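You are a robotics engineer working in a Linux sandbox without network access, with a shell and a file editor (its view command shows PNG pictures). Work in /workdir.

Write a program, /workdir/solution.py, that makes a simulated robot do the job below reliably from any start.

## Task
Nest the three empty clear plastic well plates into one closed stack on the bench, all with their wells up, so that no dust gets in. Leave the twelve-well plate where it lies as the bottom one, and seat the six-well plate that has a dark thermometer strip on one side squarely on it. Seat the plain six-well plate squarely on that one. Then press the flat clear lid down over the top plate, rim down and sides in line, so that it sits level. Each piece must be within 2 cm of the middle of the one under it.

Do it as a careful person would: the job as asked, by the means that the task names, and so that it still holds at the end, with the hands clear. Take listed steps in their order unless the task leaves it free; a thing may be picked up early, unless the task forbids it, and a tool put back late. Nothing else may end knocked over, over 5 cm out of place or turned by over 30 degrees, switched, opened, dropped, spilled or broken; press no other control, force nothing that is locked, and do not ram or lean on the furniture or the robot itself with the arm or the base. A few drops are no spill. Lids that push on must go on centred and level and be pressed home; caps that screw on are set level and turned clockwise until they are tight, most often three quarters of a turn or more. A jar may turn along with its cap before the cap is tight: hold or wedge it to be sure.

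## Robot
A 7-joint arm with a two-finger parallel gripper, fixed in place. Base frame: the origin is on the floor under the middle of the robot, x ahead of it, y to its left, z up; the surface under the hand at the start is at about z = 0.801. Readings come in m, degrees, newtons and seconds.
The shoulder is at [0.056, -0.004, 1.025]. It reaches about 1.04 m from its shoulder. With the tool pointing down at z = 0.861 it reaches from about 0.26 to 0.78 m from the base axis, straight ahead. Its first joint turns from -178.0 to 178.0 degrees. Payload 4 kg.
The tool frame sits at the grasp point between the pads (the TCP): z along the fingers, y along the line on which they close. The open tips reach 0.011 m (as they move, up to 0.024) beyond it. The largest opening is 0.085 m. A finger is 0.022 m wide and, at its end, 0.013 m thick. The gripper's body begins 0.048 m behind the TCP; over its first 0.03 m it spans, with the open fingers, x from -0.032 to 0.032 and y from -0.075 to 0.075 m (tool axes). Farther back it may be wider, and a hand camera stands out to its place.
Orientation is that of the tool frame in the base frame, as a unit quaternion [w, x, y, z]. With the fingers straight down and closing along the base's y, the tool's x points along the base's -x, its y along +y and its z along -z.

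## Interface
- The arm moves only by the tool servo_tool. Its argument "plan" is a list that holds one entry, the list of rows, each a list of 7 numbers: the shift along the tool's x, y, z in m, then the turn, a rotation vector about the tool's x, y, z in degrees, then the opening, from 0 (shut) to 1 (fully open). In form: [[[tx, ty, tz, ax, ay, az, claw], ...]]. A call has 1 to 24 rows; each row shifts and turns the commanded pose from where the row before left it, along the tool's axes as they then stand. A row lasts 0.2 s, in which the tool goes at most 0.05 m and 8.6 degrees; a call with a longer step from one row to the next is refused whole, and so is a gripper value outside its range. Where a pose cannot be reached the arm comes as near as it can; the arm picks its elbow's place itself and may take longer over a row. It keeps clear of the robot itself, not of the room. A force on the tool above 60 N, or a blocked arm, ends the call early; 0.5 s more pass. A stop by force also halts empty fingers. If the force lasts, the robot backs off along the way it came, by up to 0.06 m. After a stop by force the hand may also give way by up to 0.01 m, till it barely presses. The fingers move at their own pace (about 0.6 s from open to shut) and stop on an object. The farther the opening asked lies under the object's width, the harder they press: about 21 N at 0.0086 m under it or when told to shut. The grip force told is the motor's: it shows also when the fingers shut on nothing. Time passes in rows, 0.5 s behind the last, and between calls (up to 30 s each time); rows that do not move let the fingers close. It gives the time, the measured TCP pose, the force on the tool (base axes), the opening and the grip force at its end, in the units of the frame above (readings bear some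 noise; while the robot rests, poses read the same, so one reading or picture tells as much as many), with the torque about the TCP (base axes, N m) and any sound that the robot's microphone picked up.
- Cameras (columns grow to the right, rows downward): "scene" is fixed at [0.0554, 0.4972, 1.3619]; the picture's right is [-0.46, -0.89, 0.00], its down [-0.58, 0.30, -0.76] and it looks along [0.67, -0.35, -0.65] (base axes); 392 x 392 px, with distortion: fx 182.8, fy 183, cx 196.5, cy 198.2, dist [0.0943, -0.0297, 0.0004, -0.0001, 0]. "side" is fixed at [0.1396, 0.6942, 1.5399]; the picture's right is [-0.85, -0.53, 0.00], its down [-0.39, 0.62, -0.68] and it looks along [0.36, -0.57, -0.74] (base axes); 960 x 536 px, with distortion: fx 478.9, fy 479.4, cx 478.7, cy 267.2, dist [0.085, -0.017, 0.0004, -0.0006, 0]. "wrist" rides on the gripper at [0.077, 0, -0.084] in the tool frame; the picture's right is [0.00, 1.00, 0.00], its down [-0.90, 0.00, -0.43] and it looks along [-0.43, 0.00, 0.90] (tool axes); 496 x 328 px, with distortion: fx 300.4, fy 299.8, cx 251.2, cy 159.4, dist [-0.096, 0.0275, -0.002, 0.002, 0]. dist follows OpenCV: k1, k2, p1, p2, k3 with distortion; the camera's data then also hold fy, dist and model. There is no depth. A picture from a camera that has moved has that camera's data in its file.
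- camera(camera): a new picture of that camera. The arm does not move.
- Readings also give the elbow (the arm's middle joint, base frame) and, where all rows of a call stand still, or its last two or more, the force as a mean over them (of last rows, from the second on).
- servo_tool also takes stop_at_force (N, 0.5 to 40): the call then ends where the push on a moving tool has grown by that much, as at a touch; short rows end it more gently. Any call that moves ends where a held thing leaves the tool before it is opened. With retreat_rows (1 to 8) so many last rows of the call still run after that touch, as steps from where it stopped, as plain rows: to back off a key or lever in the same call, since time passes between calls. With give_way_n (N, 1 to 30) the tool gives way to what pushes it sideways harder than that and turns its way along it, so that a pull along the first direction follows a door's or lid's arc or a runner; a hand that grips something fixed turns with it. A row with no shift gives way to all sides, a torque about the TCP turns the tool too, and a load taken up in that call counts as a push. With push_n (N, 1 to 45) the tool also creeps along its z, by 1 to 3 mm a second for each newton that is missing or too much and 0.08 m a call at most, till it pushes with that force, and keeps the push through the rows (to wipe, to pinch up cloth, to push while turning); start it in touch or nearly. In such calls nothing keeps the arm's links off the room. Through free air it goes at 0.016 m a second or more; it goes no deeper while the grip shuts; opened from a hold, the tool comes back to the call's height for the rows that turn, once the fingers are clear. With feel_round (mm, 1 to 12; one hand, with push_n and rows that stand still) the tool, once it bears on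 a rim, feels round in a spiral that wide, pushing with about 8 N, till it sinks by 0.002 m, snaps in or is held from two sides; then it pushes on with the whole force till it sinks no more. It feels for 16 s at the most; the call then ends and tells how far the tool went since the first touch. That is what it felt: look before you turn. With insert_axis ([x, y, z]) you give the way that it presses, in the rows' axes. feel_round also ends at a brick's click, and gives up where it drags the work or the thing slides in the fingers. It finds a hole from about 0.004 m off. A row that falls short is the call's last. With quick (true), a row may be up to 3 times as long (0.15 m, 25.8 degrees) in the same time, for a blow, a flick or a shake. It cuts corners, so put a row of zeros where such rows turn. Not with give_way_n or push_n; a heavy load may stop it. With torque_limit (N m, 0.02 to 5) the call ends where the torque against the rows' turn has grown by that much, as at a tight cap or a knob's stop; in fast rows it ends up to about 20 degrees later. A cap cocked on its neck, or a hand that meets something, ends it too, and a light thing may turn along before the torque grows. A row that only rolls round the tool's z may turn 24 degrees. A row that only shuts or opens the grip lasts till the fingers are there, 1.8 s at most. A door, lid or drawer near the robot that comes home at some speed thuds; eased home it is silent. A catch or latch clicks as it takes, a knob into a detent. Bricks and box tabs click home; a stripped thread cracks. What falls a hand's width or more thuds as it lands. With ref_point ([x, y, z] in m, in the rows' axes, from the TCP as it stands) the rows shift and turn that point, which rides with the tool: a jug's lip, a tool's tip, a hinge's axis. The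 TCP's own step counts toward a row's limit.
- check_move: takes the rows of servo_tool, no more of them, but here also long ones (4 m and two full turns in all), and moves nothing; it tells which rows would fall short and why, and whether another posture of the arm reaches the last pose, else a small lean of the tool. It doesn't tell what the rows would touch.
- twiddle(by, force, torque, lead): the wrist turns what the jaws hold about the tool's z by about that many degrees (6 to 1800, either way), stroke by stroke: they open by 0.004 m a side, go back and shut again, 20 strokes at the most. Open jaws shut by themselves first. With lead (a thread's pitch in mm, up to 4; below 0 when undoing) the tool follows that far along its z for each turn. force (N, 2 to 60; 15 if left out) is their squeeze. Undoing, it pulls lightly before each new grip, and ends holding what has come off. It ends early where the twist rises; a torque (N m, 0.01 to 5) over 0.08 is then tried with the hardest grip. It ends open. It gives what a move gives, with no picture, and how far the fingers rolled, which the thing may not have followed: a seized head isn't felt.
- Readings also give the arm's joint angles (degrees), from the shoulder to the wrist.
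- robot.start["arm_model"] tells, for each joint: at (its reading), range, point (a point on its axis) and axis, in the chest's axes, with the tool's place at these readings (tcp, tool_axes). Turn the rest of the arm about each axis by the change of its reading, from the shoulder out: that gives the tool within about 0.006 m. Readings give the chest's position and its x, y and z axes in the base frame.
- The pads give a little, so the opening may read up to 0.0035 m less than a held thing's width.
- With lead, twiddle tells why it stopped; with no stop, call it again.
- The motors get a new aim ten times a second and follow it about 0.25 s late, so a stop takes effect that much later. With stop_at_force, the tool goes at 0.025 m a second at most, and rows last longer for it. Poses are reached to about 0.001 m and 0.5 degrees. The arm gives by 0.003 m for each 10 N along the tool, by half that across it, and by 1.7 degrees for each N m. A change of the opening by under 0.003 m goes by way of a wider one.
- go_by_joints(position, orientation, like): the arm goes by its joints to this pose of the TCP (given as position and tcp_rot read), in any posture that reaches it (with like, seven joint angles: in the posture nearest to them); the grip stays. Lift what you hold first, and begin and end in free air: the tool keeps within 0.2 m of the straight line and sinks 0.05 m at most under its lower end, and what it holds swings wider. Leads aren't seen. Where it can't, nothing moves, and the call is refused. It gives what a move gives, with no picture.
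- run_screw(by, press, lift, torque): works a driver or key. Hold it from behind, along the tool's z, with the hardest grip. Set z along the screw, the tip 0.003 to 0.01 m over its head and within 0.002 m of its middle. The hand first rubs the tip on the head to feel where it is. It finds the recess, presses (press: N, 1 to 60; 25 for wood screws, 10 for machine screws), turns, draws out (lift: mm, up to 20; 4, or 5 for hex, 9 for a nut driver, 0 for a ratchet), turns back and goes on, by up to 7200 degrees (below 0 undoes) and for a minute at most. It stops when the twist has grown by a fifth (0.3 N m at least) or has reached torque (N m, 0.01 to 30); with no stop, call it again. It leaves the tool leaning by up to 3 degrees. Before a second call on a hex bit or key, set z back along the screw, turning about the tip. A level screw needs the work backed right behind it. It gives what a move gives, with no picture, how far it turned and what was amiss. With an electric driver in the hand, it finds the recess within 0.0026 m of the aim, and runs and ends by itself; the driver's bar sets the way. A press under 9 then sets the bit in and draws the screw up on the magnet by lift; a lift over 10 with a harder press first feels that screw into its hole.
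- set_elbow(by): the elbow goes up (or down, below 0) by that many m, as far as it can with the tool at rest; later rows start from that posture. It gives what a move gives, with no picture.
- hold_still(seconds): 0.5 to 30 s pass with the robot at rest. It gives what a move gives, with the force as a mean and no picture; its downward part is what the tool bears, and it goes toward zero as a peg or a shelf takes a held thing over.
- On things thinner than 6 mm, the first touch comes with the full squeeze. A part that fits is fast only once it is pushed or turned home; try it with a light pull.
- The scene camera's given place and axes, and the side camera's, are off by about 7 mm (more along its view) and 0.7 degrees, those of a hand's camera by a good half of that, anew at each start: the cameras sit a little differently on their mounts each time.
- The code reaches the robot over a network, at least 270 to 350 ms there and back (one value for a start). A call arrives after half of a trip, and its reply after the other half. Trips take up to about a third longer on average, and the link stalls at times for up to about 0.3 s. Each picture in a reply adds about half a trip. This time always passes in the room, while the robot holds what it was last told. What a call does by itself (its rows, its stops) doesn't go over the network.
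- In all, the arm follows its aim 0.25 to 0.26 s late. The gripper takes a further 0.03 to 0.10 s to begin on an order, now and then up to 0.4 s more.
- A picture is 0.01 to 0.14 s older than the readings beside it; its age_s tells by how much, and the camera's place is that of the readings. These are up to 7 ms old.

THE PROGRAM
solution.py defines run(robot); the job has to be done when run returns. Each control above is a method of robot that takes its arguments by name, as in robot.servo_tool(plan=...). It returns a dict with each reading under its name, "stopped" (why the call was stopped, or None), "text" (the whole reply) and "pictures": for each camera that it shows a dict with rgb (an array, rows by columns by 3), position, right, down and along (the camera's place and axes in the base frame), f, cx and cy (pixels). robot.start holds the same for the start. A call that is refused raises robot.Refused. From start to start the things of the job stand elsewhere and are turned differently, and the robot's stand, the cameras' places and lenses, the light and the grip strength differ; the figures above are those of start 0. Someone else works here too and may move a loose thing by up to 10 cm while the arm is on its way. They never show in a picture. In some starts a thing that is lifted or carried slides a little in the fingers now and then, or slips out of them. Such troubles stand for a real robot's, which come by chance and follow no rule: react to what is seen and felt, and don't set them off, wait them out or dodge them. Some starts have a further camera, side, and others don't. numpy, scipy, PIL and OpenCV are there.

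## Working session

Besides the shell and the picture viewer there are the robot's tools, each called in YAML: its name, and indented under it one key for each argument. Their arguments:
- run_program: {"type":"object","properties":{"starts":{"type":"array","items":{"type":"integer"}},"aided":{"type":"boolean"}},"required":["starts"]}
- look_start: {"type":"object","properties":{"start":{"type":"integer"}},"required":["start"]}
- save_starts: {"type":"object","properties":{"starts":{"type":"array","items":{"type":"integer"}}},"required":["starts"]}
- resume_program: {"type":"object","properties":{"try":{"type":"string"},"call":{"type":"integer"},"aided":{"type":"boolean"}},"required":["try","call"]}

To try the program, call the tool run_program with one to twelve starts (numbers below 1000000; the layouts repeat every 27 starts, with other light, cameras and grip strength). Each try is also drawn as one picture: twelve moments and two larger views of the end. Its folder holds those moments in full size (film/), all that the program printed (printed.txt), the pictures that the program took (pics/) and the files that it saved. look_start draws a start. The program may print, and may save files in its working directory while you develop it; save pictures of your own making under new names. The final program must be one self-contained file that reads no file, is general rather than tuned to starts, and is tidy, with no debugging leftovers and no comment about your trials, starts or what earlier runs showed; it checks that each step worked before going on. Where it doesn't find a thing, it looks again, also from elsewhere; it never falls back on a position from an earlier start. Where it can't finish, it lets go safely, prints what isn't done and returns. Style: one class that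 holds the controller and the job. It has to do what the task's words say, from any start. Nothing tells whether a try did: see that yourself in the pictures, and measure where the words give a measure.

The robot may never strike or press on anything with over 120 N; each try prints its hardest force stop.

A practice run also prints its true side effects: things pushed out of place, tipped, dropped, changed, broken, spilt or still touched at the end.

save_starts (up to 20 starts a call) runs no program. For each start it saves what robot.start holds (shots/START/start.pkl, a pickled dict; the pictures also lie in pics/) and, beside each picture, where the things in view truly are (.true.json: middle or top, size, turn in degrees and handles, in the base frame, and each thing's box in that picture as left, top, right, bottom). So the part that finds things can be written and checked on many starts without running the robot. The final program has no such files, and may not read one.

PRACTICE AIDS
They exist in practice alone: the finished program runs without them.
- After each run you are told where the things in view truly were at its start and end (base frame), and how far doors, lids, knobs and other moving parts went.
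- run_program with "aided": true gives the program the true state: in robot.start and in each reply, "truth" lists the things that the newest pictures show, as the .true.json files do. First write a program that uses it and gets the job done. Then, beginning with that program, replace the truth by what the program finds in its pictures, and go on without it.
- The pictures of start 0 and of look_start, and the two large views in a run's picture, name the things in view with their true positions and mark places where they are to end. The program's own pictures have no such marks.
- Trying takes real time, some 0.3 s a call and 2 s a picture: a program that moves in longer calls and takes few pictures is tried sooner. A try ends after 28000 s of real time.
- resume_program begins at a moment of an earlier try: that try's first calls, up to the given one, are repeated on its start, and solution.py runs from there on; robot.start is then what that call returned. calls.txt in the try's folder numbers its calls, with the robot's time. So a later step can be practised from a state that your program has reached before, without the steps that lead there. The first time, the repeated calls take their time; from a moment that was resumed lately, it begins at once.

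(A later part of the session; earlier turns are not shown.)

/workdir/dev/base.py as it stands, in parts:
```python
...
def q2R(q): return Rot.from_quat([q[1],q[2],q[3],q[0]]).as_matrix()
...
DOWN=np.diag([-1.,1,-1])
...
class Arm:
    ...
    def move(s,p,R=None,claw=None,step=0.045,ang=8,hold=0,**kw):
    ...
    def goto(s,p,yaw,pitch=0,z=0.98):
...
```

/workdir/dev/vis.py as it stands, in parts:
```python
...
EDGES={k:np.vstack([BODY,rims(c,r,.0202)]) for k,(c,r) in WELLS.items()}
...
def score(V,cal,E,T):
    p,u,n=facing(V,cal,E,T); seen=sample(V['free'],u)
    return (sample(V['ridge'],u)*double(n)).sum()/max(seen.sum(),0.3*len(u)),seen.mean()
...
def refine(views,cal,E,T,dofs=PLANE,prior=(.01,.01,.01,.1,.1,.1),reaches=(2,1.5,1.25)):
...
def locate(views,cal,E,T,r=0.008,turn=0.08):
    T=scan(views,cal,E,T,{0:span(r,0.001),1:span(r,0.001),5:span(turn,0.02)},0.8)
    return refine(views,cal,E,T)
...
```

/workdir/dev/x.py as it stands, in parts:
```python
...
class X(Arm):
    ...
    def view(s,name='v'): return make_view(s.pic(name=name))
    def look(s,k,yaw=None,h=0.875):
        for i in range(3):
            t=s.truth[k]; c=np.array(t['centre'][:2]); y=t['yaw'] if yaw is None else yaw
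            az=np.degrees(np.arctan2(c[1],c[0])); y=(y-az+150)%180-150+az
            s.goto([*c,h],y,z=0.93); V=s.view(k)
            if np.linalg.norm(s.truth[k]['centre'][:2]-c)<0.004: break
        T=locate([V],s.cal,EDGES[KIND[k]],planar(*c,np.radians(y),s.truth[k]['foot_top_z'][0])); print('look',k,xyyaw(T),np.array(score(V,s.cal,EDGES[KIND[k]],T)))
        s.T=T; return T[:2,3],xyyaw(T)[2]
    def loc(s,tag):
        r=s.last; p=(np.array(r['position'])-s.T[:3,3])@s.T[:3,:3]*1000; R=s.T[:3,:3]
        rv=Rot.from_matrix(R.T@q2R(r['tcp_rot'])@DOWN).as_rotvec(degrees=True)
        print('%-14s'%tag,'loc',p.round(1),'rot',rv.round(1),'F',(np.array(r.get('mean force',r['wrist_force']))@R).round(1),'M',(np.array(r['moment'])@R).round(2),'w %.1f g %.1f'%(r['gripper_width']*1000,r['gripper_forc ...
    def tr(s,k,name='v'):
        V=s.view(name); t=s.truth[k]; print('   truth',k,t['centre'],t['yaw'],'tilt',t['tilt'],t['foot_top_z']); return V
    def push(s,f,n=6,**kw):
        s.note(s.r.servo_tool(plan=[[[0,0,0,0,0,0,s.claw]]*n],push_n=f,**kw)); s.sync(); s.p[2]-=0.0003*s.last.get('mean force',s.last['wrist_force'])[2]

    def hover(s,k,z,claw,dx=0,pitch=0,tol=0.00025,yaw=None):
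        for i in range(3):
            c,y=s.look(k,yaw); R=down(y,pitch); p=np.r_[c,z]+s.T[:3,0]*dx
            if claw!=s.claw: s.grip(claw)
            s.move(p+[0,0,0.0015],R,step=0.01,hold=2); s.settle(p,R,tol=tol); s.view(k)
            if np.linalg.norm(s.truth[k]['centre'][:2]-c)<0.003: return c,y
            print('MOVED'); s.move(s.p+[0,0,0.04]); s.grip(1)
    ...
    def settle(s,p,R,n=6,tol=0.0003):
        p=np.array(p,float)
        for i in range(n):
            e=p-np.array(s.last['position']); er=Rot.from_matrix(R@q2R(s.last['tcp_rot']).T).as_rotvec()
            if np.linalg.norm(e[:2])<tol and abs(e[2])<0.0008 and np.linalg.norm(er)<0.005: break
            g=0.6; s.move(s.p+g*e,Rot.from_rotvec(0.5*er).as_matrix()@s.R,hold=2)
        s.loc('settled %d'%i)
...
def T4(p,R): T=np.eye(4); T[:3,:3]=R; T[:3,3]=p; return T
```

```bash
cd /workdir; ls; ls dev runs; cat dev/base.py; cat dev/x.py
```

```text
dev
pics
runs
shots
solution.py
start0
v
dev:
base.py
e1.py
e2.py
e3.py
e4.py
e5.py
e6.py
e7.py
fit0.py
mont.py
t1.py
vis.py
x.py

runs:
003_start12
004_start12
005_start12
006_start12
007_start12
008_start12
009_start12
010_start12
011_start12
012_start12
013_start12
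import numpy as np, cv2, pickle, time
from scipy.spatial.transform import Rotation as Rot

def q2R(q): return Rot.from_quat([q[1],q[2],q[3],q[0]]).as_matrix()
def R2q(R):
    x,y,z,w=Rot.from_matrix(R).as_quat(); return [float(w),float(x),float(y),float(z)]
def Rz(d): return Rot.from_euler('z',d,degrees=True).as_matrix()
def Ry(d): return Rot.from_euler('y',d,degrees=True).as_matrix()
def Rx(d): return Rot.from_euler('x',d,degrees=True).as_matrix()
DOWN=np.diag([-1.,1,-1])
def down(yaw,pitch=0): return Rz(yaw)@DOWN@Ry(pitch)
NAMES={'six-well plate with thermometer strip':'T','twelve-well plate':'12','six-well plate':'6','well plate lid':'L'}

KEYS=['stopped', 'text', 'time', 'position', 'tcp_rot', 'wrist_force', 'moment', 'gripper_width', 'gripper_force', 'joint angles', 'elbow', "joints allow a turn about the tool's z of", 'chest position', 'chest axes', 'truth', 'pictures']
class Arm:
    def __init__(s,robot):
        s.r=robot; s.last=robot.start; s.claw=1.0; s.sync(); s.truth={}; s.note(robot.start); s.n=0
    def note(s,r):
        s.last=r
        t=r.get('truth')
        if t:
            if isinstance(t,dict): t=t.get('things',[])
            for x in t:
                if x['name'] in NAMES: s.truth[NAMES[x['name']]]=x
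    def sync(s):
        s.p=np.array(s.last['position']); s.R=q2R(s.last['tcp_rot'])
    def rows(s,p,R,step=0.045,ang=8):
        rv=Rot.from_matrix(s.R.T@R).as_rotvec(degrees=True)
        n=int(max(1,np.ceil(np.linalg.norm(p-s.p)/step),np.ceil(np.linalg.norm(rv)/ang)))
        d=(p-s.p)/n; dR=Rot.from_rotvec(rv/n,degrees=True).as_matrix(); Rc=s.R.copy(); rows=[]
        for i in range(n):
            rows.append([*map(float,Rc.T@d),*map(float,rv/n),float(s.claw)]); Rc=Rc@dR
        return rows
    def err(s):
        return np.array(s.last['position'])-s.p, Rot.from_matrix(q2R(s.last['tcp_rot'])@s.R.T).as_rotvec(degrees=True)
    def move(s,p,R=None,claw=None,step=0.045,ang=8,hold=0,**kw):
        p=np.array(p,float); R=s.R if R is None else R
        if claw is not None: s.claw=claw
        rows=s.rows(p,R,step,ang)+[[0,0,0,0,0,0,float(s.claw)]]*hold
        for i in range(0,len(rows),24):
            r=s.r.servo_tool(plan=[rows[i:i+24]],**kw); s.note(r)
            if r['stopped']: s.sync(); return r
        s.p,s.R=p,R
        e,er=s.err()
        if (np.linalg.norm(e)>0.006 or np.linalg.norm(er)>2) and np.linalg.norm(r['wrist_force'])<3:
            print('SHORT',e.round(4),er.round(1)); s.sync()
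        return r
    def fine(s,p,R,n=5,tol=0.0002,verbose=False,gain=1.0):
        p=np.array(p,float)
        for i in range(n):
            e=p-np.array(s.last['position']); er=Rot.from_matrix(R@q2R(s.last['tcp_rot']).T).as_rotvec()
            if verbose: print('  fine',i,(e*1000).round(1),np.degrees(er).round(2),'cmd',((s.p-p)*1000).round(1))
            if np.linalg.norm(e)<tol and np.linalg.norm(er)<0.003: break
            s.move(s.p+gain*e,Rot.from_rotvec(gain*er).as_matrix()@s.R,hold=1)
    def yaw(s): return np.degrees(np.arctan2(-s.R[0,1],s.R[1,1]))
    def joints(s,p,R,like=None):
        kw={} if like is None else {'like':list(like)}
        r=s.r.go_by_joints(position=[float(x) for x in p],orientation=R2q(R),**kw); s.note(r); s.p=np.array(p,float); s.R=R; return r
    def goto(s,p,yaw,pitch=0,z=0.98):
        # yaw wrapped to [-290,40] relative to the azimuth
        rel=lambda y,q:(y-np.degrees(np.arctan2(q[1],q[0]))+300)%360-300+np.degrees(np.arctan2(q[1],q[0]))
        y0=rel(s.yaw(),s.p); y1=rel(yaw,p); p=np.array(p,float)
        if np.linalg.norm(p[:2]-s.p[:2])>0.1 or abs(y1-y0)>20:
            z=max(z,p[2]); s.move([*s.p[:2],max(z,s.p[2])],down(y0)); p0=s.p.copy(); p1=np.array([*p[:2],z])
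            n=int(np.ceil(abs(y1-y0)/150+1e-6))
            for i in range(1,n+1): s.move(p0+(p1-p0)*i/n,down(y0+(y1-y0)*i/n))
        return s.move(p,down(yaw,pitch))
    def grip(s,c,n=3):
        s.claw=c; r=s.r.servo_tool(plan=[[[0,0,0,0,0,0,float(c)]]*n]); s.note(r); return r
    def pic(s,cam='wrist',name=None):
        l=s.last; r=s.r.camera(camera=cam); s.note(r); P=r['pictures'][cam]; s.last=r=l
        if name: pickle.dump(dict(P,truth=dict(s.truth),tcp=r['position'],rot=r['tcp_rot'],w=r['gripper_width']),open(f'{s.n:03d}_{name}.pkl','wb')); s.n+=1
        return P
    def show(s,tag=''):
        r=s.last; print(tag,'t',r['time'],'p',r['position'],'F',r['wrist_force'],'M',r['moment'],'w',r['gripper_width'],'g',r['gripper_force'],'STOP '+r['stopped'][11:45] if r['stopped'] else '', *[(k,r[k]) for k in r if k not in KEYS and not k.startswith('stopped')])
CAMP=np.array([0.077,0,-0.084]); CAMA=np.array([-0.43,0,0.903])
def view_pose(c,dist,yaw,pitch):
    R=down(yaw,pitch); cam=np.array(c)-R@CAMA*dist
    return cam-R@CAMP,R
np.set_printoptions(suppress=True,precision=2,linewidth=150)
class X(Arm):
    cal=np.r_[.00076,-.00132,-.00437,np.radians([-.16,.35,.06])]
    def view(s,name='v'): return make_view(s.pic(name=name))
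    def look(s,k,yaw=None,h=0.875):
        for i in range(3):
            t=s.truth[k]; c=np.array(t['centre'][:2]); y=t['yaw'] if yaw is None else yaw
            az=np.degrees(np.arctan2(c[1],c[0])); y=(y-az+150)%180-150+az
            s.goto([*c,h],y,z=0.93); V=s.view(k)
            if np.linalg.norm(s.truth[k]['centre'][:2]-c)<0.004: break
        T=locate([V],s.cal,EDGES[KIND[k]],planar(*c,np.radians(y),s.truth[k]['foot_top_z'][0])); print('look',k,xyyaw(T),np.array(score(V,s.cal,EDGES[KIND[k]],T)))
        s.T=T; return T[:2,3],xyyaw(T)[2]
    def loc(s,tag):
        r=s.last; p=(np.array(r['position'])-s.T[:3,3])@s.T[:3,:3]*1000; R=s.T[:3,:3]
        rv=Rot.from_matrix(R.T@q2R(r['tcp_rot'])@DOWN).as_rotvec(degrees=True)
        print('%-14s'%tag,'loc',p.round(1),'rot',rv.round(1),'F',(np.array(r.get('mean force',r['wrist_force']))@R).round(1),'M',(np.array(r['moment'])@R).round(2),'w %.1f g %.1f'%(r['gripper_width']*1000,r['gripper_force']),'STOP '+r['stopped'][11:50] if r['stopped'] else '', *[(k,r[k]) for k in r if k not in KEYS+['mean force'] and not k.startswith('stopped')])
    def tr(s,k,name='v'):
        V=s.view(name); t=s.truth[k]; print('   truth',k,t['centre'],t['yaw'],'tilt',t['tilt'],t['foot_top_z']); return V
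    def push(s,f,n=6,**kw):
        s.note(s.r.servo_tool(plan=[[[0,0,0,0,0,0,s.claw]]*n],push_n=f,**kw)); s.sync(); s.p[2]-=0.0003*s.last.get('mean force',s.last['wrist_force'])[2]

    def hover(s,k,z,claw,dx=0,pitch=0,tol=0.00025,yaw=None):
        for i in range(3):
            c,y=s.look(k,yaw); R=down(y,pitch); p=np.r_[c,z]+s.T[:3,0]*dx
            if claw!=s.claw: s.grip(claw)
            s.move(p+[0,0,0.0015],R,step=0.01,hold=2); s.settle(p,R,tol=tol); s.view(k)
            if np.linalg.norm(s.truth[k]['centre'][:2]-c)<0.003: return c,y
            print('MOVED'); s.move(s.p+[0,0,0.04]); s.grip(1)
    def tool(s,V): return V['T']@np.linalg.inv(MOUNT)
    def settle(s,p,R,n=6,tol=0.0003):
        p=np.array(p,float)
        for i in range(n):
            e=p-np.array(s.last['position']); er=Rot.from_matrix(R@q2R(s.last['tcp_rot']).T).as_rotvec()
            if np.linalg.norm(e[:2])<tol and abs(e[2])<0.0008 and np.linalg.norm(er)<0.005: break
            g=0.6; s.move(s.p+g*e,Rot.from_rotvec(0.5*er).as_matrix()@s.R,hold=2)
        s.loc('settled %d'%i)
MOUNT=np.eye(4); MOUNT[:3,3]=[0.077,0,-0.084]; a_=np.arctan2(.4306,.9025); MOUNT[:3,:3]=np.array([[0,1,0],[-np.cos(a_),0,-np.sin(a_)],[-np.sin(a_),0,np.cos(a_)]]).T
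def T4(p,R): T=np.eye(4); T[:3,:3]=R; T[:3,3]=p; return T
```

```bash
cd /workdir; cat dev/vis.py; cat dev/e5.py; cat dev/e6.py; cat dev/e7.py
```

```text
import numpy as np, cv2
from scipy.spatial.transform import Rotation as Rot
BENCH=0.800
def outline(a,b,z,side,step=0.003):
    """Points, tangents and outward normals (zero: seen from all sides) of a rectangle."""
    rows=[]
    for half,other,ax in ((a,b,0),(b,a,1)):
        for s in np.linspace(-half+0.004,half-0.004,int(2*half/step)):
            for sign in (-1,1):
                p,t,n=np.zeros((3,3)); p[ax],p[1-ax],p[2]=s,sign*other,z; t[ax]=1; n[1-ax]=sign*side
                rows.append(np.r_[p,t,n])
    return np.array(rows)
def well_centres(nx,ny,pitch):
    return np.array([[(i-(nx-1)/2)*pitch,(j-(ny-1)/2)*pitch] for i in range(nx) for j in range(ny)])
def rims(centres,r,z,step=0.003):
    a=np.linspace(0,2*np.pi,int(2*np.pi*r/step),endpoint=False); o=0*a
    return np.vstack([np.c_[x+r*np.cos(a),y+r*np.sin(a),o+z,-np.sin(a),np.cos(a),o,o,o,o] for x,y in centres])
WELLS={'six':(well_centres(3,2,0.03912),0.0180),'twelve':(well_centres(4,3,0.02601),0.01155)}
BODY=np.vstack([outline(.0633,.04215,.0006,1),outline(.0633,.04215,.0122,1),outline(.0613,.04015,.0197,0)])
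EDGES={k:np.vstack([BODY,rims(c,r,.0202)]) for k,(c,r) in WELLS.items()}
EDGES['lid']=np.vstack([outline(.0634,.0424,.0005,1),outline(.0634,.0424,.0082,0),outline(.060,.039,.0094,0)])
def planar(x,y,yaw,z=BENCH):
    T=np.eye(4); c,s=np.cos(yaw),np.sin(yaw); T[:2,:2]=[[c,-s],[s,c]]; T[:3,3]=x,y,z; return T
def twist(v):
    T=np.eye(4); T[:3,:3]=cv2.Rodrigues(np.array(v[3:6],float))[0]; T[:3,3]=v[:3]; return T
def sample(im,uv):
    flat=uv.reshape(-1,2).astype(np.float32); n=len(flat); pad=-n%256
    m=np.vstack([flat,np.zeros((pad,2),np.float32)]).reshape(-1,256,2)
    out=cv2.remap(im,m,None,cv2.INTER_LINEAR,borderMode=cv2.BORDER_CONSTANT,borderValue=0)
    return out.reshape(-1,*im.shape[2:])[:n].reshape(*uv.shape[:-1],*im.shape[2:])
def ridges(g,reach=2.0,sigma=0.9,level=0.03):
    """Thin bright lines of a log-brightness picture, as vectors of twice their normal's angle."""
    s=cv2.GaussianBlur(g,(0,0),sigma); fine=cv2.GaussianBlur(g,(0,0),0.6)
    xx,yy,xy=(cv2.Sobel(s,cv2.CV_32F,*d,ksize=3) for d in ((2,0),(0,2),(1,1)))
    c,d=yy-xx,-2*xy; ang=np.arctan2(d,c)/2
    v,u=np.indices(g.shape,np.float32); dx,dy=reach*np.cos(ang),reach*np.sin(ang)
    a,b=(cv2.remap(fine,u+k*dx,v+k*dy,cv2.INTER_LINEAR,borderMode=cv2.BORDER_REPLICATE) for k in (-1,1))
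    h=np.maximum(fine-np.maximum(a,b),0); w=h*h/(h*h+level**2)
    return np.dstack([w*np.cos(2*ang),w*np.sin(2*ang)]).astype(np.float32)
def make_view(P):
    V={k:P[k] for k in ('f','fy','cx','cy','dist','rgb')}
    R=Rot.from_matrix(np.c_[P['right'],P['down'],P['along']]).as_matrix()
    V['T']=np.eye(4); V['T'][:3,:3]=R; V['T'][:3,3]=P['position']
    grey=P['rgb'].astype(np.float32).mean(2); V['log']=np.log(grey+20)
    V['smooth']=cv2.GaussianBlur(V['log'],(0,0),0.6)
    dark=cv2.morphologyEx((grey<0.55*np.percentile(grey,75)).astype(np.uint8),cv2.MORPH_OPEN,np.ones((9,9),np.uint8))
    V['free']=1-cv2.dilate(dark,np.ones((9,9),np.uint8)).astype(np.float32)
    V['free'][:3]=V['free'][-3:]=V['free'][:,:3]=V['free'][:,-3:]=0
    V['ridge']=ridges(V['log'])*V['free'][...,None]
    return V
def project(V,cal,X):
    T=V['T']@twist(cal); c=(X-T[:3,3])@T[:3,:3]; z=np.maximum(c[...,2],1e-3)
    x,y=np.clip(c[...,0]/z,-1.3,1.3),np.clip(c[...,1]/z,-1.3,1.3); k1,k2,p1,p2,_=V['dist']; r2=x*x+y*y; g=1+k1*r2+k2*r2*r2
    return np.stack([V['f']*(x*g+2*p1*x*y+p2*(r2+2*x*x))+V['cx'],V['fy']*(y*g+p1*(r2+2*y*y)+2*p2*x*y)+V['cy']],-1)
def place(T,p): return p@T[:3,:3].T+T[:3,3]
def facing(V,cal,E,T):
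    """The model's points that face the camera, their pixels and their normals in the picture."""
    eye=(V['T'][:3,3]-T[:3,3])@T[:3,:3]; ray=eye-E[:,:3]
    E=E[(E[:,6:9]*ray).sum(1)>=0.12*np.abs(E[:,6:9]).sum(1)*np.linalg.norm(ray,axis=1)]
    u=project(V,cal,place(T,E[:,:3])); t=project(V,cal,place(T,E[:,:3]+1e-3*E[:,3:6]))-u
    t/=np.linalg.norm(t,axis=1,keepdims=True)+1e-9
    return E[:,:3],u,np.c_[-t[:,1],t[:,0]]
def double(n): return np.c_[n[:,0]**2-n[:,1]**2,2*n[:,0]*n[:,1]]
def score(V,cal,E,T):
    p,u,n=facing(V,cal,E,T); seen=sample(V['free'],u)
    return (sample(V['ridge'],u)*double(n)).sum()/max(seen.sum(),0.3*len(u)),seen.mean()
def scan(views,cal,E,T,axes,blur=0.0):
    """Best pose on a grid of small changes; axes maps a twist's index to its values."""
    grid=np.stack(np.meshgrid(*axes.values(),indexing='ij'),-1).reshape(-1,len(axes)).astype(np.float32); total=np.zeros(len(grid)); count=0
    for V in views:
        p,u,n=facing(V,cal,E,T); k=max(1,len(p)*len(grid)//1500000); p,u,n=p[::k],u[::k],n[::k]
        J=np.stack([(project(V,cal,place(T@twist(np.eye(6)[i]*1e-4),p))-u)/1e-4 for i in axes]).astype(np.float32)
        field=cv2.GaussianBlur(V['ridge'],(0,0),blur) if blur else V['ridge']
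        total+=sample(field,u.astype(np.float32)+np.tensordot(grid,J,1)).reshape(len(grid),-1)@double(n).ravel().astype(np.float32); count+=len(p)
    v=np.zeros(6); v[list(axes)]=grid[total.argmax()]
    return T@twist(v)
def span(r,step): return np.arange(-r,r+step/2,step)
def match(V,cal,E,T,reach):
    """Sub-pixel places of the bright line nearest to each point of the model."""
    p,u,n=facing(V,cal,E,T); s=span(reach+2,0.25); t=np.c_[n[:,1],-n[:,0]]
    q=u[:,None]+s[:,None]*n[:,None]; g=sum(sample(V['smooth'],q+e*t[:,None]) for e in (-1.2,0,1.2))/3
    g=cv2.GaussianBlur(g,(7,1),1.4,sigmaY=0.01)
    mid,left,right=g[:,8:-8],g[:,:-16],g[:,16:]; peak=2*mid-left-right; s=s[8:-8]
    j=np.argmax(np.minimum(peak,0.25)+0.05*peak-0.03*(s/reach)**2,1); i=np.arange(len(p))
    for _ in range(4):
        j=np.clip(j,1,len(s)-2); j=j+np.argmax(np.c_[peak[i,j-1],peak[i,j],peak[i,j+1]],1)-1
    ok=(j>0)&(j<len(s)-1); j=np.clip(j,1,len(s)-2)
    a,b,c=peak[i,j-1],peak[i,j],peak[i,j+1]; off=s[j]+0.125*np.clip((a-c)/np.minimum(a-2*b+c,-1e-6),-1,1)
    h=mid[i,j]-np.maximum(left[i,j],right[i,j]); m=u+off[:,None]*n
    ok&=(h>0.012)&(sample(V['free'],m)>0.99)
    w=np.clip(h/0.05,0,1)/(1+((left[i,j]-right[i,j])/0.2)**2)
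    return p[ok],m[ok],n[ok],w[ok]
def solve(misfit,weights,prior,rounds=3):
    """Robust Gauss-Newton from zero; prior holds each unknown's expected size."""
    x=np.zeros(len(prior)); r=misfit(x)
    J=np.stack([(misfit(1e-5*e)-r)/1e-5 for e in np.eye(len(x))],1)
    for _ in range(rounds):
        for _ in range(4):
            step=np.zeros(len(x)) if _==0 else step
            w=weights/(1+((r+J@step)/0.5)**2)
            step=-np.linalg.solve(J.T@(J*w[:,None])+np.diag(1/prior**2),J.T@(w*r)+x/prior**2)
        x=x+step; r=misfit(x)
    return x,r
PLANE=(0,1,5)
def refine(views,cal,E,T,dofs=PLANE,prior=(.01,.01,.01,.1,.1,.1),reaches=(2,1.5,1.25)):
    dofs=list(dofs)
    def pose(x):
        v=np.zeros(6); v[dofs]=x; return T@twist(v)
    for reach in reaches:
        M=[match(V,cal,E,T,reach) for V in views]
        if sum(len(m[0]) for m in M)<20: break
        x,r=solve(lambda x:np.concatenate([((project(V,cal,place(pose(x),p))-m)*n).sum(1) for V,(p,m,n,w) in zip(views,M)]),np.concatenate([m[3] for m in M]),np.array(prior)[dofs],1)
        T=pose(x)
    return T
def locate(views,cal,E,T,r=0.008,turn=0.08):
    T=scan(views,cal,E,T,{0:span(r,0.001),1:span(r,0.001),5:span(turn,0.02)},0.8)
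    return refine(views,cal,E,T)
def calibrate(views,E,T,cal=np.zeros(6)):
    own=[]
    for V in views:
        t=scan([V],cal,E,T,{0:span(.012,.001),1:span(.012,.001),5:span(.06,.02)},1.2)
        t=scan([V],cal,E,t,{0:span(.005,.0007),1:span(.005,.0007),2:span(.009,.0015)},0.7)
        own.append(refine([V],cal,E,t,range(6),(.01,.01,.01,.01,.01,.1)))
    for reach in (1.5,1.5,1.25):
        M=[match(V,cal,E,t,reach) for V,t in zip(views,own)]
        pose=lambda x:T@twist([x[6],x[7],0,0,0,x[8]])
        x,r=solve(lambda x:np.concatenate([((project(V,cal+x[:6],place(pose(x),p))-m)*n).sum(1) for V,(p,m,n,w) in zip(views,M)]),np.concatenate([m[3] for m in M]),np.array([.004]*3+[.008]*3+[.1,.1,1]))
        cal,T=cal+x[:6],pose(x); own=[T]*len(views)
    return cal,T,np.median(abs(r))
def xyyaw(T): return np.array([T[0,3]*1000,T[1,3]*1000,np.degrees(np.arctan2(T[1,0],T[0,0]))]).round(2)
KIND={'12':'twelve','6':'six','T':'six','L':'lid'}
def tpose(t): return planar(*t['centre'][:2],np.radians(t['yaw']))
def draw(V,cal,items,k=3):
    im=cv2.resize(V['rgb'][...,::-1],None,fx=k,fy=k,interpolation=cv2.INTER_CUBIC)
    for (E,T),col in zip(items,[(0,0,255),(255,0,0),(0,160,0),(255,0,255),(0,200,200)]*4):
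        for u in facing(V,cal,E,T)[1]: cv2.circle(im,tuple(np.round((u+.5)*k-.5).astype(int).tolist()),1,col,-1)
    return im
def stack(a,k,zbase):
    c12,y12=a.look('12' if k=='T' else 'T',h=0.875+zbase); T12=a.T
    c,yaw=a.look(k); R=down(yaw); E=EDGES['six']
    a.grip(0.026/0.085); a.move([*c,0.852],R,hold=2); a.loc('above'); a.move([*c,0.831],step=0.004,stop_at_force=4); a.loc('in')
    for w in (0.18,0.0): a.grip(w); a.loc('grip')
    tool=T4(a.last['position'],q2R(a.last['tcp_rot'])); H=np.linalg.inv(tool)@a.T
    a.move(a.p+[0,0,0.07],step=0.02); a.loc('up'); V=a.tr(k)
    tool=T4(a.last['position'],q2R(a.last['tcp_rot'])); print('mount',(np.linalg.inv(tool)@V['T'])[:3,3]*1000,Rot.from_matrix((np.linalg.inv(tool)@V['T'])[:3,:3].T@MOUNT[:3,:3]).as_rotvec(degrees=True))
    T=locate([V],a.cal,E,tool@H,0.004,0.04); T=refine([V],a.cal,E,T,range(6)); H=np.linalg.inv(tool)@T
    print('in hand',H[:3,3]*1000,Rot.from_matrix(DOWN@H[:3,:3]).as_rotvec(degrees=True),score(V,a.cal,E,T))
    a.T=T12; G=T12.copy(); G[2,3]+=0.0203; goal=G@np.linalg.inv(H); p,R=goal[:3,3],goal[:3,:3]
    a.goto(p+[0,0,0.03],y12,z=0.92); a.move(p+[0,0,0.003],R,step=0.01,hold=2); print('goal',(p-T12[:3,3])@T12[:3,:3]*1000); a.settle(p+[0,0,0.002],R); a.tr(k)
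    a.move(a.p+[0,0,-0.014],step=0.001,stop_at_force=4); a.loc('touch'); a.tr(k)
    a.push(8); a.loc('push'); a.tr(k)
    a.move(a.p+[0,0,0.002])
    for d in ([1,0],[-1,0],[0,1],[0,-1]):
        p0=a.p.copy(); a.move(p0+T12[:3,:2]@d*0.002,step=0.001,hold=2); a.loc('side'); a.move(p0,step=0.001); 
        if k=='T': break
    a.grip(0.026/0.085); a.loc('open'); a.move(a.p+[0,0,0.05],step=0.01); a.grip(1); a.tr(k); print(a.truth['12'])
def run(robot):
    a=X(robot)
    stack(a,'T',0); stack(a,'6',0.018)
def run(robot):
    a=X(robot)
    def still(tag,t=2): a.note(robot.hold_still(seconds=t)); a.loc(tag); print('      ',a.last['mean force'])
    c,yaw=a.hover('L',0.821,1); still('zero',4)
    a.move(a.p+[0,0,-0.005],step=0.002,hold=3)
    for i in range(12):
        a.move(a.p+[0,0,-0.001],hold=3); a.loc('down')
        if a.last['position'][2]<0.8152: break
    a.move(np.array(a.last['position'])+[0,0,0.005],step=0.002,hold=2); a.loc('up'); a.tr('L'); still('hang',4)
    a.move(a.p+[0,0,-0.003],hold=3)
    for i in range(7):
        a.move(a.p+[0,0,-0.001],hold=4); a.loc('down')
def run(robot):
    a=X(robot); E=EDGES['lid']
    for o in (0,1,2,3,4):
        c,yaw=a.hover('L',0.8225,1,dx=-(0.064+0.011-o/1000),tol=0.0003); T=a.T
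        a.move(a.p+[0,0,-0.009],step=0.001,stop_at_force=1.5); a.loc('o=%d down'%o)
        if not a.last['stopped']:
            for w in (0.96,0.9): a.grip(w); a.loc('  grip')
            V=a.view(); print('  lid now',(np.linalg.inv(T)@locate([V],a.cal,E,T))[:3,3]*1000)
            a.grip(1)
        a.move(a.p+[0,0,0.03])
    c,yaw=a.look('L'); T=a.T; ex=T[:3,0]; ey=T[:3,1]; dg=(ex+ey)/2**.5
    corner=T[:3,3]-ex*0.064-ey*0.043; p=corner+dg*0.008; p[2]=0.845
    a.goto(p,yaw+45-180 if yaw+45>50 else yaw+45,z=0.88); a.grip(0.6); p[2]=0.824; a.move(p,step=0.004,stop_at_force=2); a.loc('corner')
    for w in (0.5,0.42,0.34,0.2): a.grip(w); a.loc('  grip')
    a.move(a.p+[0,0,0.01],step=0.003); a.loc('up'); a.tr('L')
```

```bash
cd /workdir; ls runs/009_start12 runs/009_start12/film; cat runs/009_start12/calls.txt | cut -c1-150 | tail -75; cat runs/009_start12/printed.txt | cut -c1-200
```

```text
runs/009_start12:
000_12.pkl
001_T.pkl
002_v.pkl
003_v.pkl
004_v.pkl
005_v.pkl
006_v.pkl
007_T.pkl
008_6.pkl
009_v.pkl
010_v.pkl
011_v.pkl
012_v.pkl
013_v.pkl
calls.txt
film
film.png
pics
printed.txt
solution.py

runs/009_start12/film:
00_0s.png
01_14s.png
02_27s.png
03_40s.png
04_52s.png
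05_64s.png
06_70s.png
07_82s.png
08_93s.png
09_106s.png
10_119s.png
11_130s.png
8 15.0 s servo_tool
9 15.4 s camera
10 17.4 s servo_tool
11 18.9 s servo_tool
12 21.0 s servo_tool
13 22.6 s servo_tool
14 24.3 s servo_tool
15 26.0 s servo_tool
16 26.4 s camera
17 27.7 s servo_tool
18 30.1 s servo_tool
19 33.7 s servo_tool
20 34.8 s servo_tool
21 36.7 s servo_tool
22 38.1 s servo_tool
23 39.5 s servo_tool
24 41.0 s servo_tool
25 42.5 s servo_tool
26 43.9 s servo_tool
27 45.4 s servo_tool
28 45.8 s camera
29 49.5 s servo_tool
30 49.8 s camera
31 52.0 s servo_tool
32 52.4 s camera
33 53.7 s servo_tool
34 55.6 s servo_tool
35 57.0 s servo_tool
36 58.8 s servo_tool
37 60.9 s servo_tool
38 62.7 s servo_tool
39 63.1 s camera
40 64.3 s servo_tool
41 68.5 s servo_tool
42 69.7 s servo_tool
43 70.1 s camera
44 71.5 s servo_tool
45 74.4 s servo_tool
46 75.6 s servo_tool
47 76.0 s camera
48 78.3 s servo_tool
49 79.8 s servo_tool
50 81.8 s servo_tool
51 83.5 s servo_tool
52 85.5 s servo_tool
53 87.2 s servo_tool
54 87.6 s camera
55 88.9 s servo_tool
56 91.8 s servo_tool
57 92.8 s servo_tool
58 94.6 s servo_tool
59 96.1 s servo_tool
60 97.6 s servo_tool
61 99.0 s servo_tool
62 100.5 s servo_tool
63 102.0 s servo_tool
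64 103.4 s servo_tool
65 103.8 s camera
66 105.7 s servo_tool
67 106.1 s camera
68 108.4 s servo_tool
69 108.7 s camera
70 110.0 s servo_tool
71 111.9 s servo_tool
72 113.3 s servo_tool
73 115.2 s servo_tool
74 116.7 s servo_tool
75 118.5 s servo_tool
76 120.0 s servo_tool
77 121.8 s servo_tool
78 123.3 s servo_tool
79 125.4 s servo_tool
80 127.5 s servo_tool
81 129.3 s servo_tool
82 129.7 s camera
look 12 [ 318.63  160.37 -118.96] [0.7 1. ]
look T [294.08 454.18  35.51] [0.88 0.99]
above          loc [-0.8 -2.1 52.1] rot [-0.1  0.1  0. ] F [-0.   0.3 -0.7] M [-0.   -0.02 -0.01] w 26.4 g 0.1 
in             loc [-0.6 -0.9 30.3] rot [-0.1  0.1  0. ] F [ 0.3 -0.7 -0.1] M [ 0.02 -0.05  0.  ] w 26.4 g 0.2 
grip           loc [-0.5 -1.1 30.4] rot [-0.1  0.1  0. ] F [0.1 0.1 0.1] M [ 0.03 -0.01  0.01] w 15.2 g 0.1 
grip           loc [-0.5 -1.1 30.4] rot [-0.1  0.1  0. ] F [-0.1 -0.1  0.2] M [-0.05 -0.    0.  ] w 13.1 g 36.6 
up             loc [ -0.7  -0.1 102.8] rot [-0.1  0.1  0. ] F [-0.   0.1 -1. ] M [0.01 0.01 0.02] w 13.1 g 37.1 
   truth T [0.295, 0.455, 0.883] 36.0 tilt 0 [0.872, 0.893]
mount [ 77.41  -0.16 -85.21] [ 0.02  0.02 -0.02]
in hand [-0.67 -0.03 30.  ] [-0.08 -0.19  0.22] (np.float64(0.8106824831646554), np.float32(0.6983123))
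goal [-0.57 -0.01 50.3 ]
settled 5      loc [-1.2  0.3 52.2] rot [-0.  -0.3 -0. ] F [ 0.1 -0.3 -0.1] M [ 0.   -0.01 -0.01] w 0.0 g 27.0 
   truth T [0.294, 0.419, 0.81] 15.0 tilt 0 [0.8, 0.82]
touch          loc [-0.6  0.4 43.9] rot [-0.  -0.3 -0. ] F [-0.8 -0.2 -0.9] M [ 0.04 -0.03 -0.02] w 0.0 g 27.6 STOP row 13: the force on the tool changed b
   truth T [0.294, 0.419, 0.81] 15.0 tilt 0 [0.8, 0.82]
push           loc [-0.7  0.5 43.9] rot [-0.  -0.3 -0. ] F [ 1.3 -0.7  8. ] M [-0.01 -0.06 -0.01] w 0.0 g 27.0 
   truth T [0.294, 0.419, 0.81] 15.0 tilt 0 [0.8, 0.82]
side           loc [ 0.2  0.4 44. ] rot [-0.  -0.3 -0. ] F [ 0.2  0.  -0.3] M [-0.04  0.07 -0.02] w 0.0 g 27.1 
open           loc [-1.7 -0.2 43.8] rot [ 0.1  0.4 -0. ] F [-0.3 -0.   4.6] M [-0.03  0.02  0.04] w 25.9 g 0.6 
   truth T [0.294, 0.419, 0.81] 15.0 tilt 0 [0.8, 0.82]
{'name': 'twelve-well plate', 'centre': [0.306, 0.169, 0.81], 'size': [0.128, 0.085, 0.02], 'yaw': -119.0, 'tilt': 0, 'foot_top_z': [0.8, 0.82]}
look T [294.06 418.29  14.78] [0.88 1.  ]
look 6 [588.55 129.02 -35.31] [0.72 1.  ]
above          loc [ 1.  -1.4 53. ] rot [ 0.5 -0.4 -0.3] F [-0.3  0.2 -0.5] M [0.02 0.   0.03] w 25.8 g 0.0 
in             loc [ 0.5 -1.6 31.9] rot [ 0.5 -0.3 -0.4] F [ 0.   0.1 -0.1] M [-0.01  0.04  0.01] w 25.8 g 0.0 
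grip           loc [ 0.6 -1.6 32.4] rot [ 0.5 -0.4 -0.3] F [ 0.   0.2 -0.2] M [-0.01  0.02 -0.01] w 15.6 g 0.1 
grip           loc [ 0.6 -1.6 32.4] rot [ 0.5 -0.4 -0.3] F [-0.   0.1  0. ] M [ 0.01 -0.02 -0.01] w 12.4 g 36.4 
up             loc [  0.4  -1.6 103.1] rot [ 0.6 -0.3 -0.4] F [-0.7  0.5 -0.4] M [-0.02 -0.01  0.02] w 12.4 g 37.1 
   truth 6 [0.588, 0.128, 0.881] -36.0 tilt 0 [0.871, 0.891]
mount [ 77.03  -0.57 -84.71] [0.09 0.06 0.13]
in hand [ 0.79 -0.69 32.21] [-0.57  0.26  0.01] (np.float64(0.7348124158127516), np.float32(0.63833445))
goal [ 0.64  0.37 52.52]
settled 5      loc [ 0.4  0.3 54.7] rot [ 0.5 -0.3  0. ] F [-0.8  1.1  4.8] M [-0.15  0.33 -0.11] w 11.9 g 36.4 
   truth 6 [0.294, 0.419, 0.83] 15.0 tilt 0 [0.82, 0.84]
touch          loc [ 0.8 -0.1 54. ] rot [ 0.6 -0.7  0.1] F [-0.5  1.3  1.3] M [-0.   -0.01  0.01] w 11.9 g 37.1 STOP row 5: the force on the tool changed by
   truth 6 [0.296, 0.418, 0.829] 15.0 tilt 1 [0.818, 0.84]
push           loc [ 1.7  0.1 52.8] rot [ 1.  -0.9  0.3] F [-0.3 -1.6  6.6] M [0.09 0.1  0.02] w 11.9 g 36.1 
   truth 6 [0.296, 0.419, 0.828] 15.0 tilt 0 [0.818, 0.838]
side           loc [ 3.2 -0.  52.9] rot [ 0.9 -0.8  0.3] F [-1.1 -0.2  4.3] M [ 0.09  0.01 -0.02] w 11.9 g 36.7 
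side           loc [-0.1  0.  52.9] rot [ 0.8 -0.9  0.1] F [ 0.7 -0.3  4.3] M [0.01 0.04 0.04] w 11.9 g 36.9 
side           loc [ 1.2  0.9 52.9] rot [ 0.7 -0.8  0.1] F [-0.7 -0.8  4.9] M [0.01 0.01 0.01] w 11.9 g 37.3 
side           loc [ 1.4 -2.8 52.8] rot [ 0.7 -0.8  0.3] F [0.  0.5 3.2] M [-0.06  0.01  0.04] w 11.9 g 37.1 
open           loc [ 2.1 -1.7 52.7] rot [ 0.6 -0.8  0.1] F [0.1 0.  0.2] M [ 0.01 -0.    0.  ] w 26.1 g 0.0 
   truth 6 [0.297, 0.418, 0.828] 15.0 tilt 0 [0.818, 0.838]
{'name': 'twelve-well plate', 'centre': [0.306, 0.169, 0.81], 'size': [0.128, 0.085, 0.02], 'yaw': -119.0, 'tilt': 0, 'foot_top_z': [0.8, 0.82]}
```

```bash
cd /workdir; ls shots/12 shots/12/pics; cat shots/12/pics/*side*.true.json | python3 -c "
import json,sys
d=json.load(sys.stdin)
t=d if isinstance(d,list) else d.get('things',d)
for x in t: print(x)
" | cut -c1-420
```

```text
shots/12:
pics
start.pkl

shots/12/pics:
000_scene.json
000_scene.png
000_scene.true.json
000_side.json
000_side.png
000_side.true.json
000_wrist.json
000_wrist.png
000_wrist.true.json
{'name': 'six-well plate with thermometer strip', 'centre': [0.295, 0.455, 0.81], 'size': [0.128, 0.086, 0.02], 'yaw': 36.0, 'tilt': 0, 'foot_top_z': [0.8, 0.82], 'box': [581, 220, 661, 290]}
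{'name': 'twelve-well plate', 'centre': [0.319, 0.161, 0.81], 'size': [0.128, 0.085, 0.02], 'yaw': -119.0, 'tilt': 0, 'foot_top_z': [0.8, 0.82], 'box': [428, 240, 508, 304]}
{'name': 'six-well plate', 'centre': [0.589, 0.13, 0.81], 'size': [0.128, 0.085, 0.02], 'yaw': -35.0, 'tilt': 0, 'foot_top_z': [0.8, 0.82], 'box': [412, 370, 499, 468]}
{'name': 'well plate lid', 'centre': [0.476, -0.008, 0.805], 'size': [0.128, 0.086, 0.01], 'yaw': 28.0, 'tilt': 0, 'foot_top_z': [0.8, 0.81], 'box': [337, 314, 414, 401]}
{'name': 'feed button', 'centre': [0.533, 0.284, 0.834], 'handles': [[0.533, 0.284, 0.837]], 'moves': 'slides', 'axis': [0.0, 0.0, -1.0], 'now': -0.0, 'shut_open': [0.0, 0.004], 'box': [543, 366, 555, 380]}
{'name': 'reset button', 'centre': [0.56, 0.258, 0.834], 'handles': [[0.56, 0.258, 0.837]], 'moves': 'slides', 'axis': [0.0, 0.0, -1.0], 'now': -0.0, 'shut_open': [0.0, 0.004], 'box': [528, 383, 541, 396]}
{'name': 'apply button', 'centre': [0.507, 0.311, 0.834], 'handles': [[0.507, 0.311, 0.837]], 'moves': 'slides', 'axis': [0.0, 0.0, -1.0], 'now': -0.0, 'shut_open': [0.0, 0.004], 'box': [557, 350, 570, 363]}
{'name': 'labeller power switch', 'centre': [0.586, 0.231, 0.839], 'handles': [[0.586, 0.231, 0.844]], 'moves': 'turns', 'axis': [0.0, 0.0, -1.0], 'pivot': [0.586, 0.231, 0.83], 'now': 60.0, 'shut_open': [0.0, 60.0], 'box': [513, 395, 528, 415]}
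{'name': 'printer cover', 'centre': [0.608, 0.485, 1.012], 'handles': [[0.553, 0.483, 0.969]], 'moves': 'turns', 'axis': [-0.71, 0.71, 0.0], 'pivot': [0.662, 0.592, 1.12], 'now': -0.0, 'shut_open': [0.0, 165.0], 'box': [585, 205, 969, 550]}
```

```bash
cd /workdir; cat > dev/e8.py <<'EOF'
def run(robot):
    a=X(robot); E=EDGES['lid']
    a.truth['6']={'centre':[0.297,0.418,0.828],'yaw':15.0,'foot_top_z':[0.818,0.838]}
    a.truth['L']={'centre':[0.476,-0.008,0.805],'yaw':28.0,'foot_top_z':[0.8,0.81]}
    cp,yp=a.look('6',h=0.895); Tp=a.T.copy()
    a.goto([0.45,0.0,0.97],28); a.view()
    c,yaw=a.hover('L',0.821,1)
    a.move(a.p+[0,0,-0.005],step=0.002,hold=3)
    for i in range(12):
        a.move(a.p+[0,0,-0.001],hold=3); a.loc('down')
        if a.last['position'][2]<0.8152: break
    tool=T4(a.last['position'],q2R(a.last['tcp_rot'])); H=np.linalg.inv(tool)@a.T
    a.move(np.array(a.last['position'])+[0,0,0.07],step=0.02,hold=2); a.loc('up'); V=a.tr('L')
    tool=a.tool(V)
    T=locate([V],a.cal,E,tool@H,0.004,0.04); T=refine([V],a.cal,E,T,range(6)); H=np.linalg.inv(tool)@T
    print('in hand',H[:3,3]*1000,Rot.from_matrix(DOWN@H[:3,:3]).as_rotvec(degrees=True),score(V,a.cal,E,T))
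    a.T=Tp; G=Tp.copy(); G[2,3]+=0.0203; goal=G@np.linalg.inv(H); p,R=goal[:3,3],goal[:3,:3]
    a.goto(p+[0,0,0.02],yp,z=0.90); a.move(p+[0,0,0.003],R,step=0.01,hold=2); print('goal',(p-Tp[:3,3])@Tp[:3,:3]*1000); a.settle(p+[0,0,0.002],R); a.tr('L')
    pickle.dump((Tp,H),open('state.pkl','wb')); print(repr(Tp.tolist()),repr(H.tolist()))
    a.move(a.p+[0,0,-0.014],step=0.001,stop_at_force=3); a.loc('touch'); a.tr('L')
    a.push(5); a.loc('push'); a.tr('L'); print(a.truth['6'])
EOF
cat dev/base.py dev/vis.py dev/x.py dev/e8.py > solution.py
```

```text
(no output)
```

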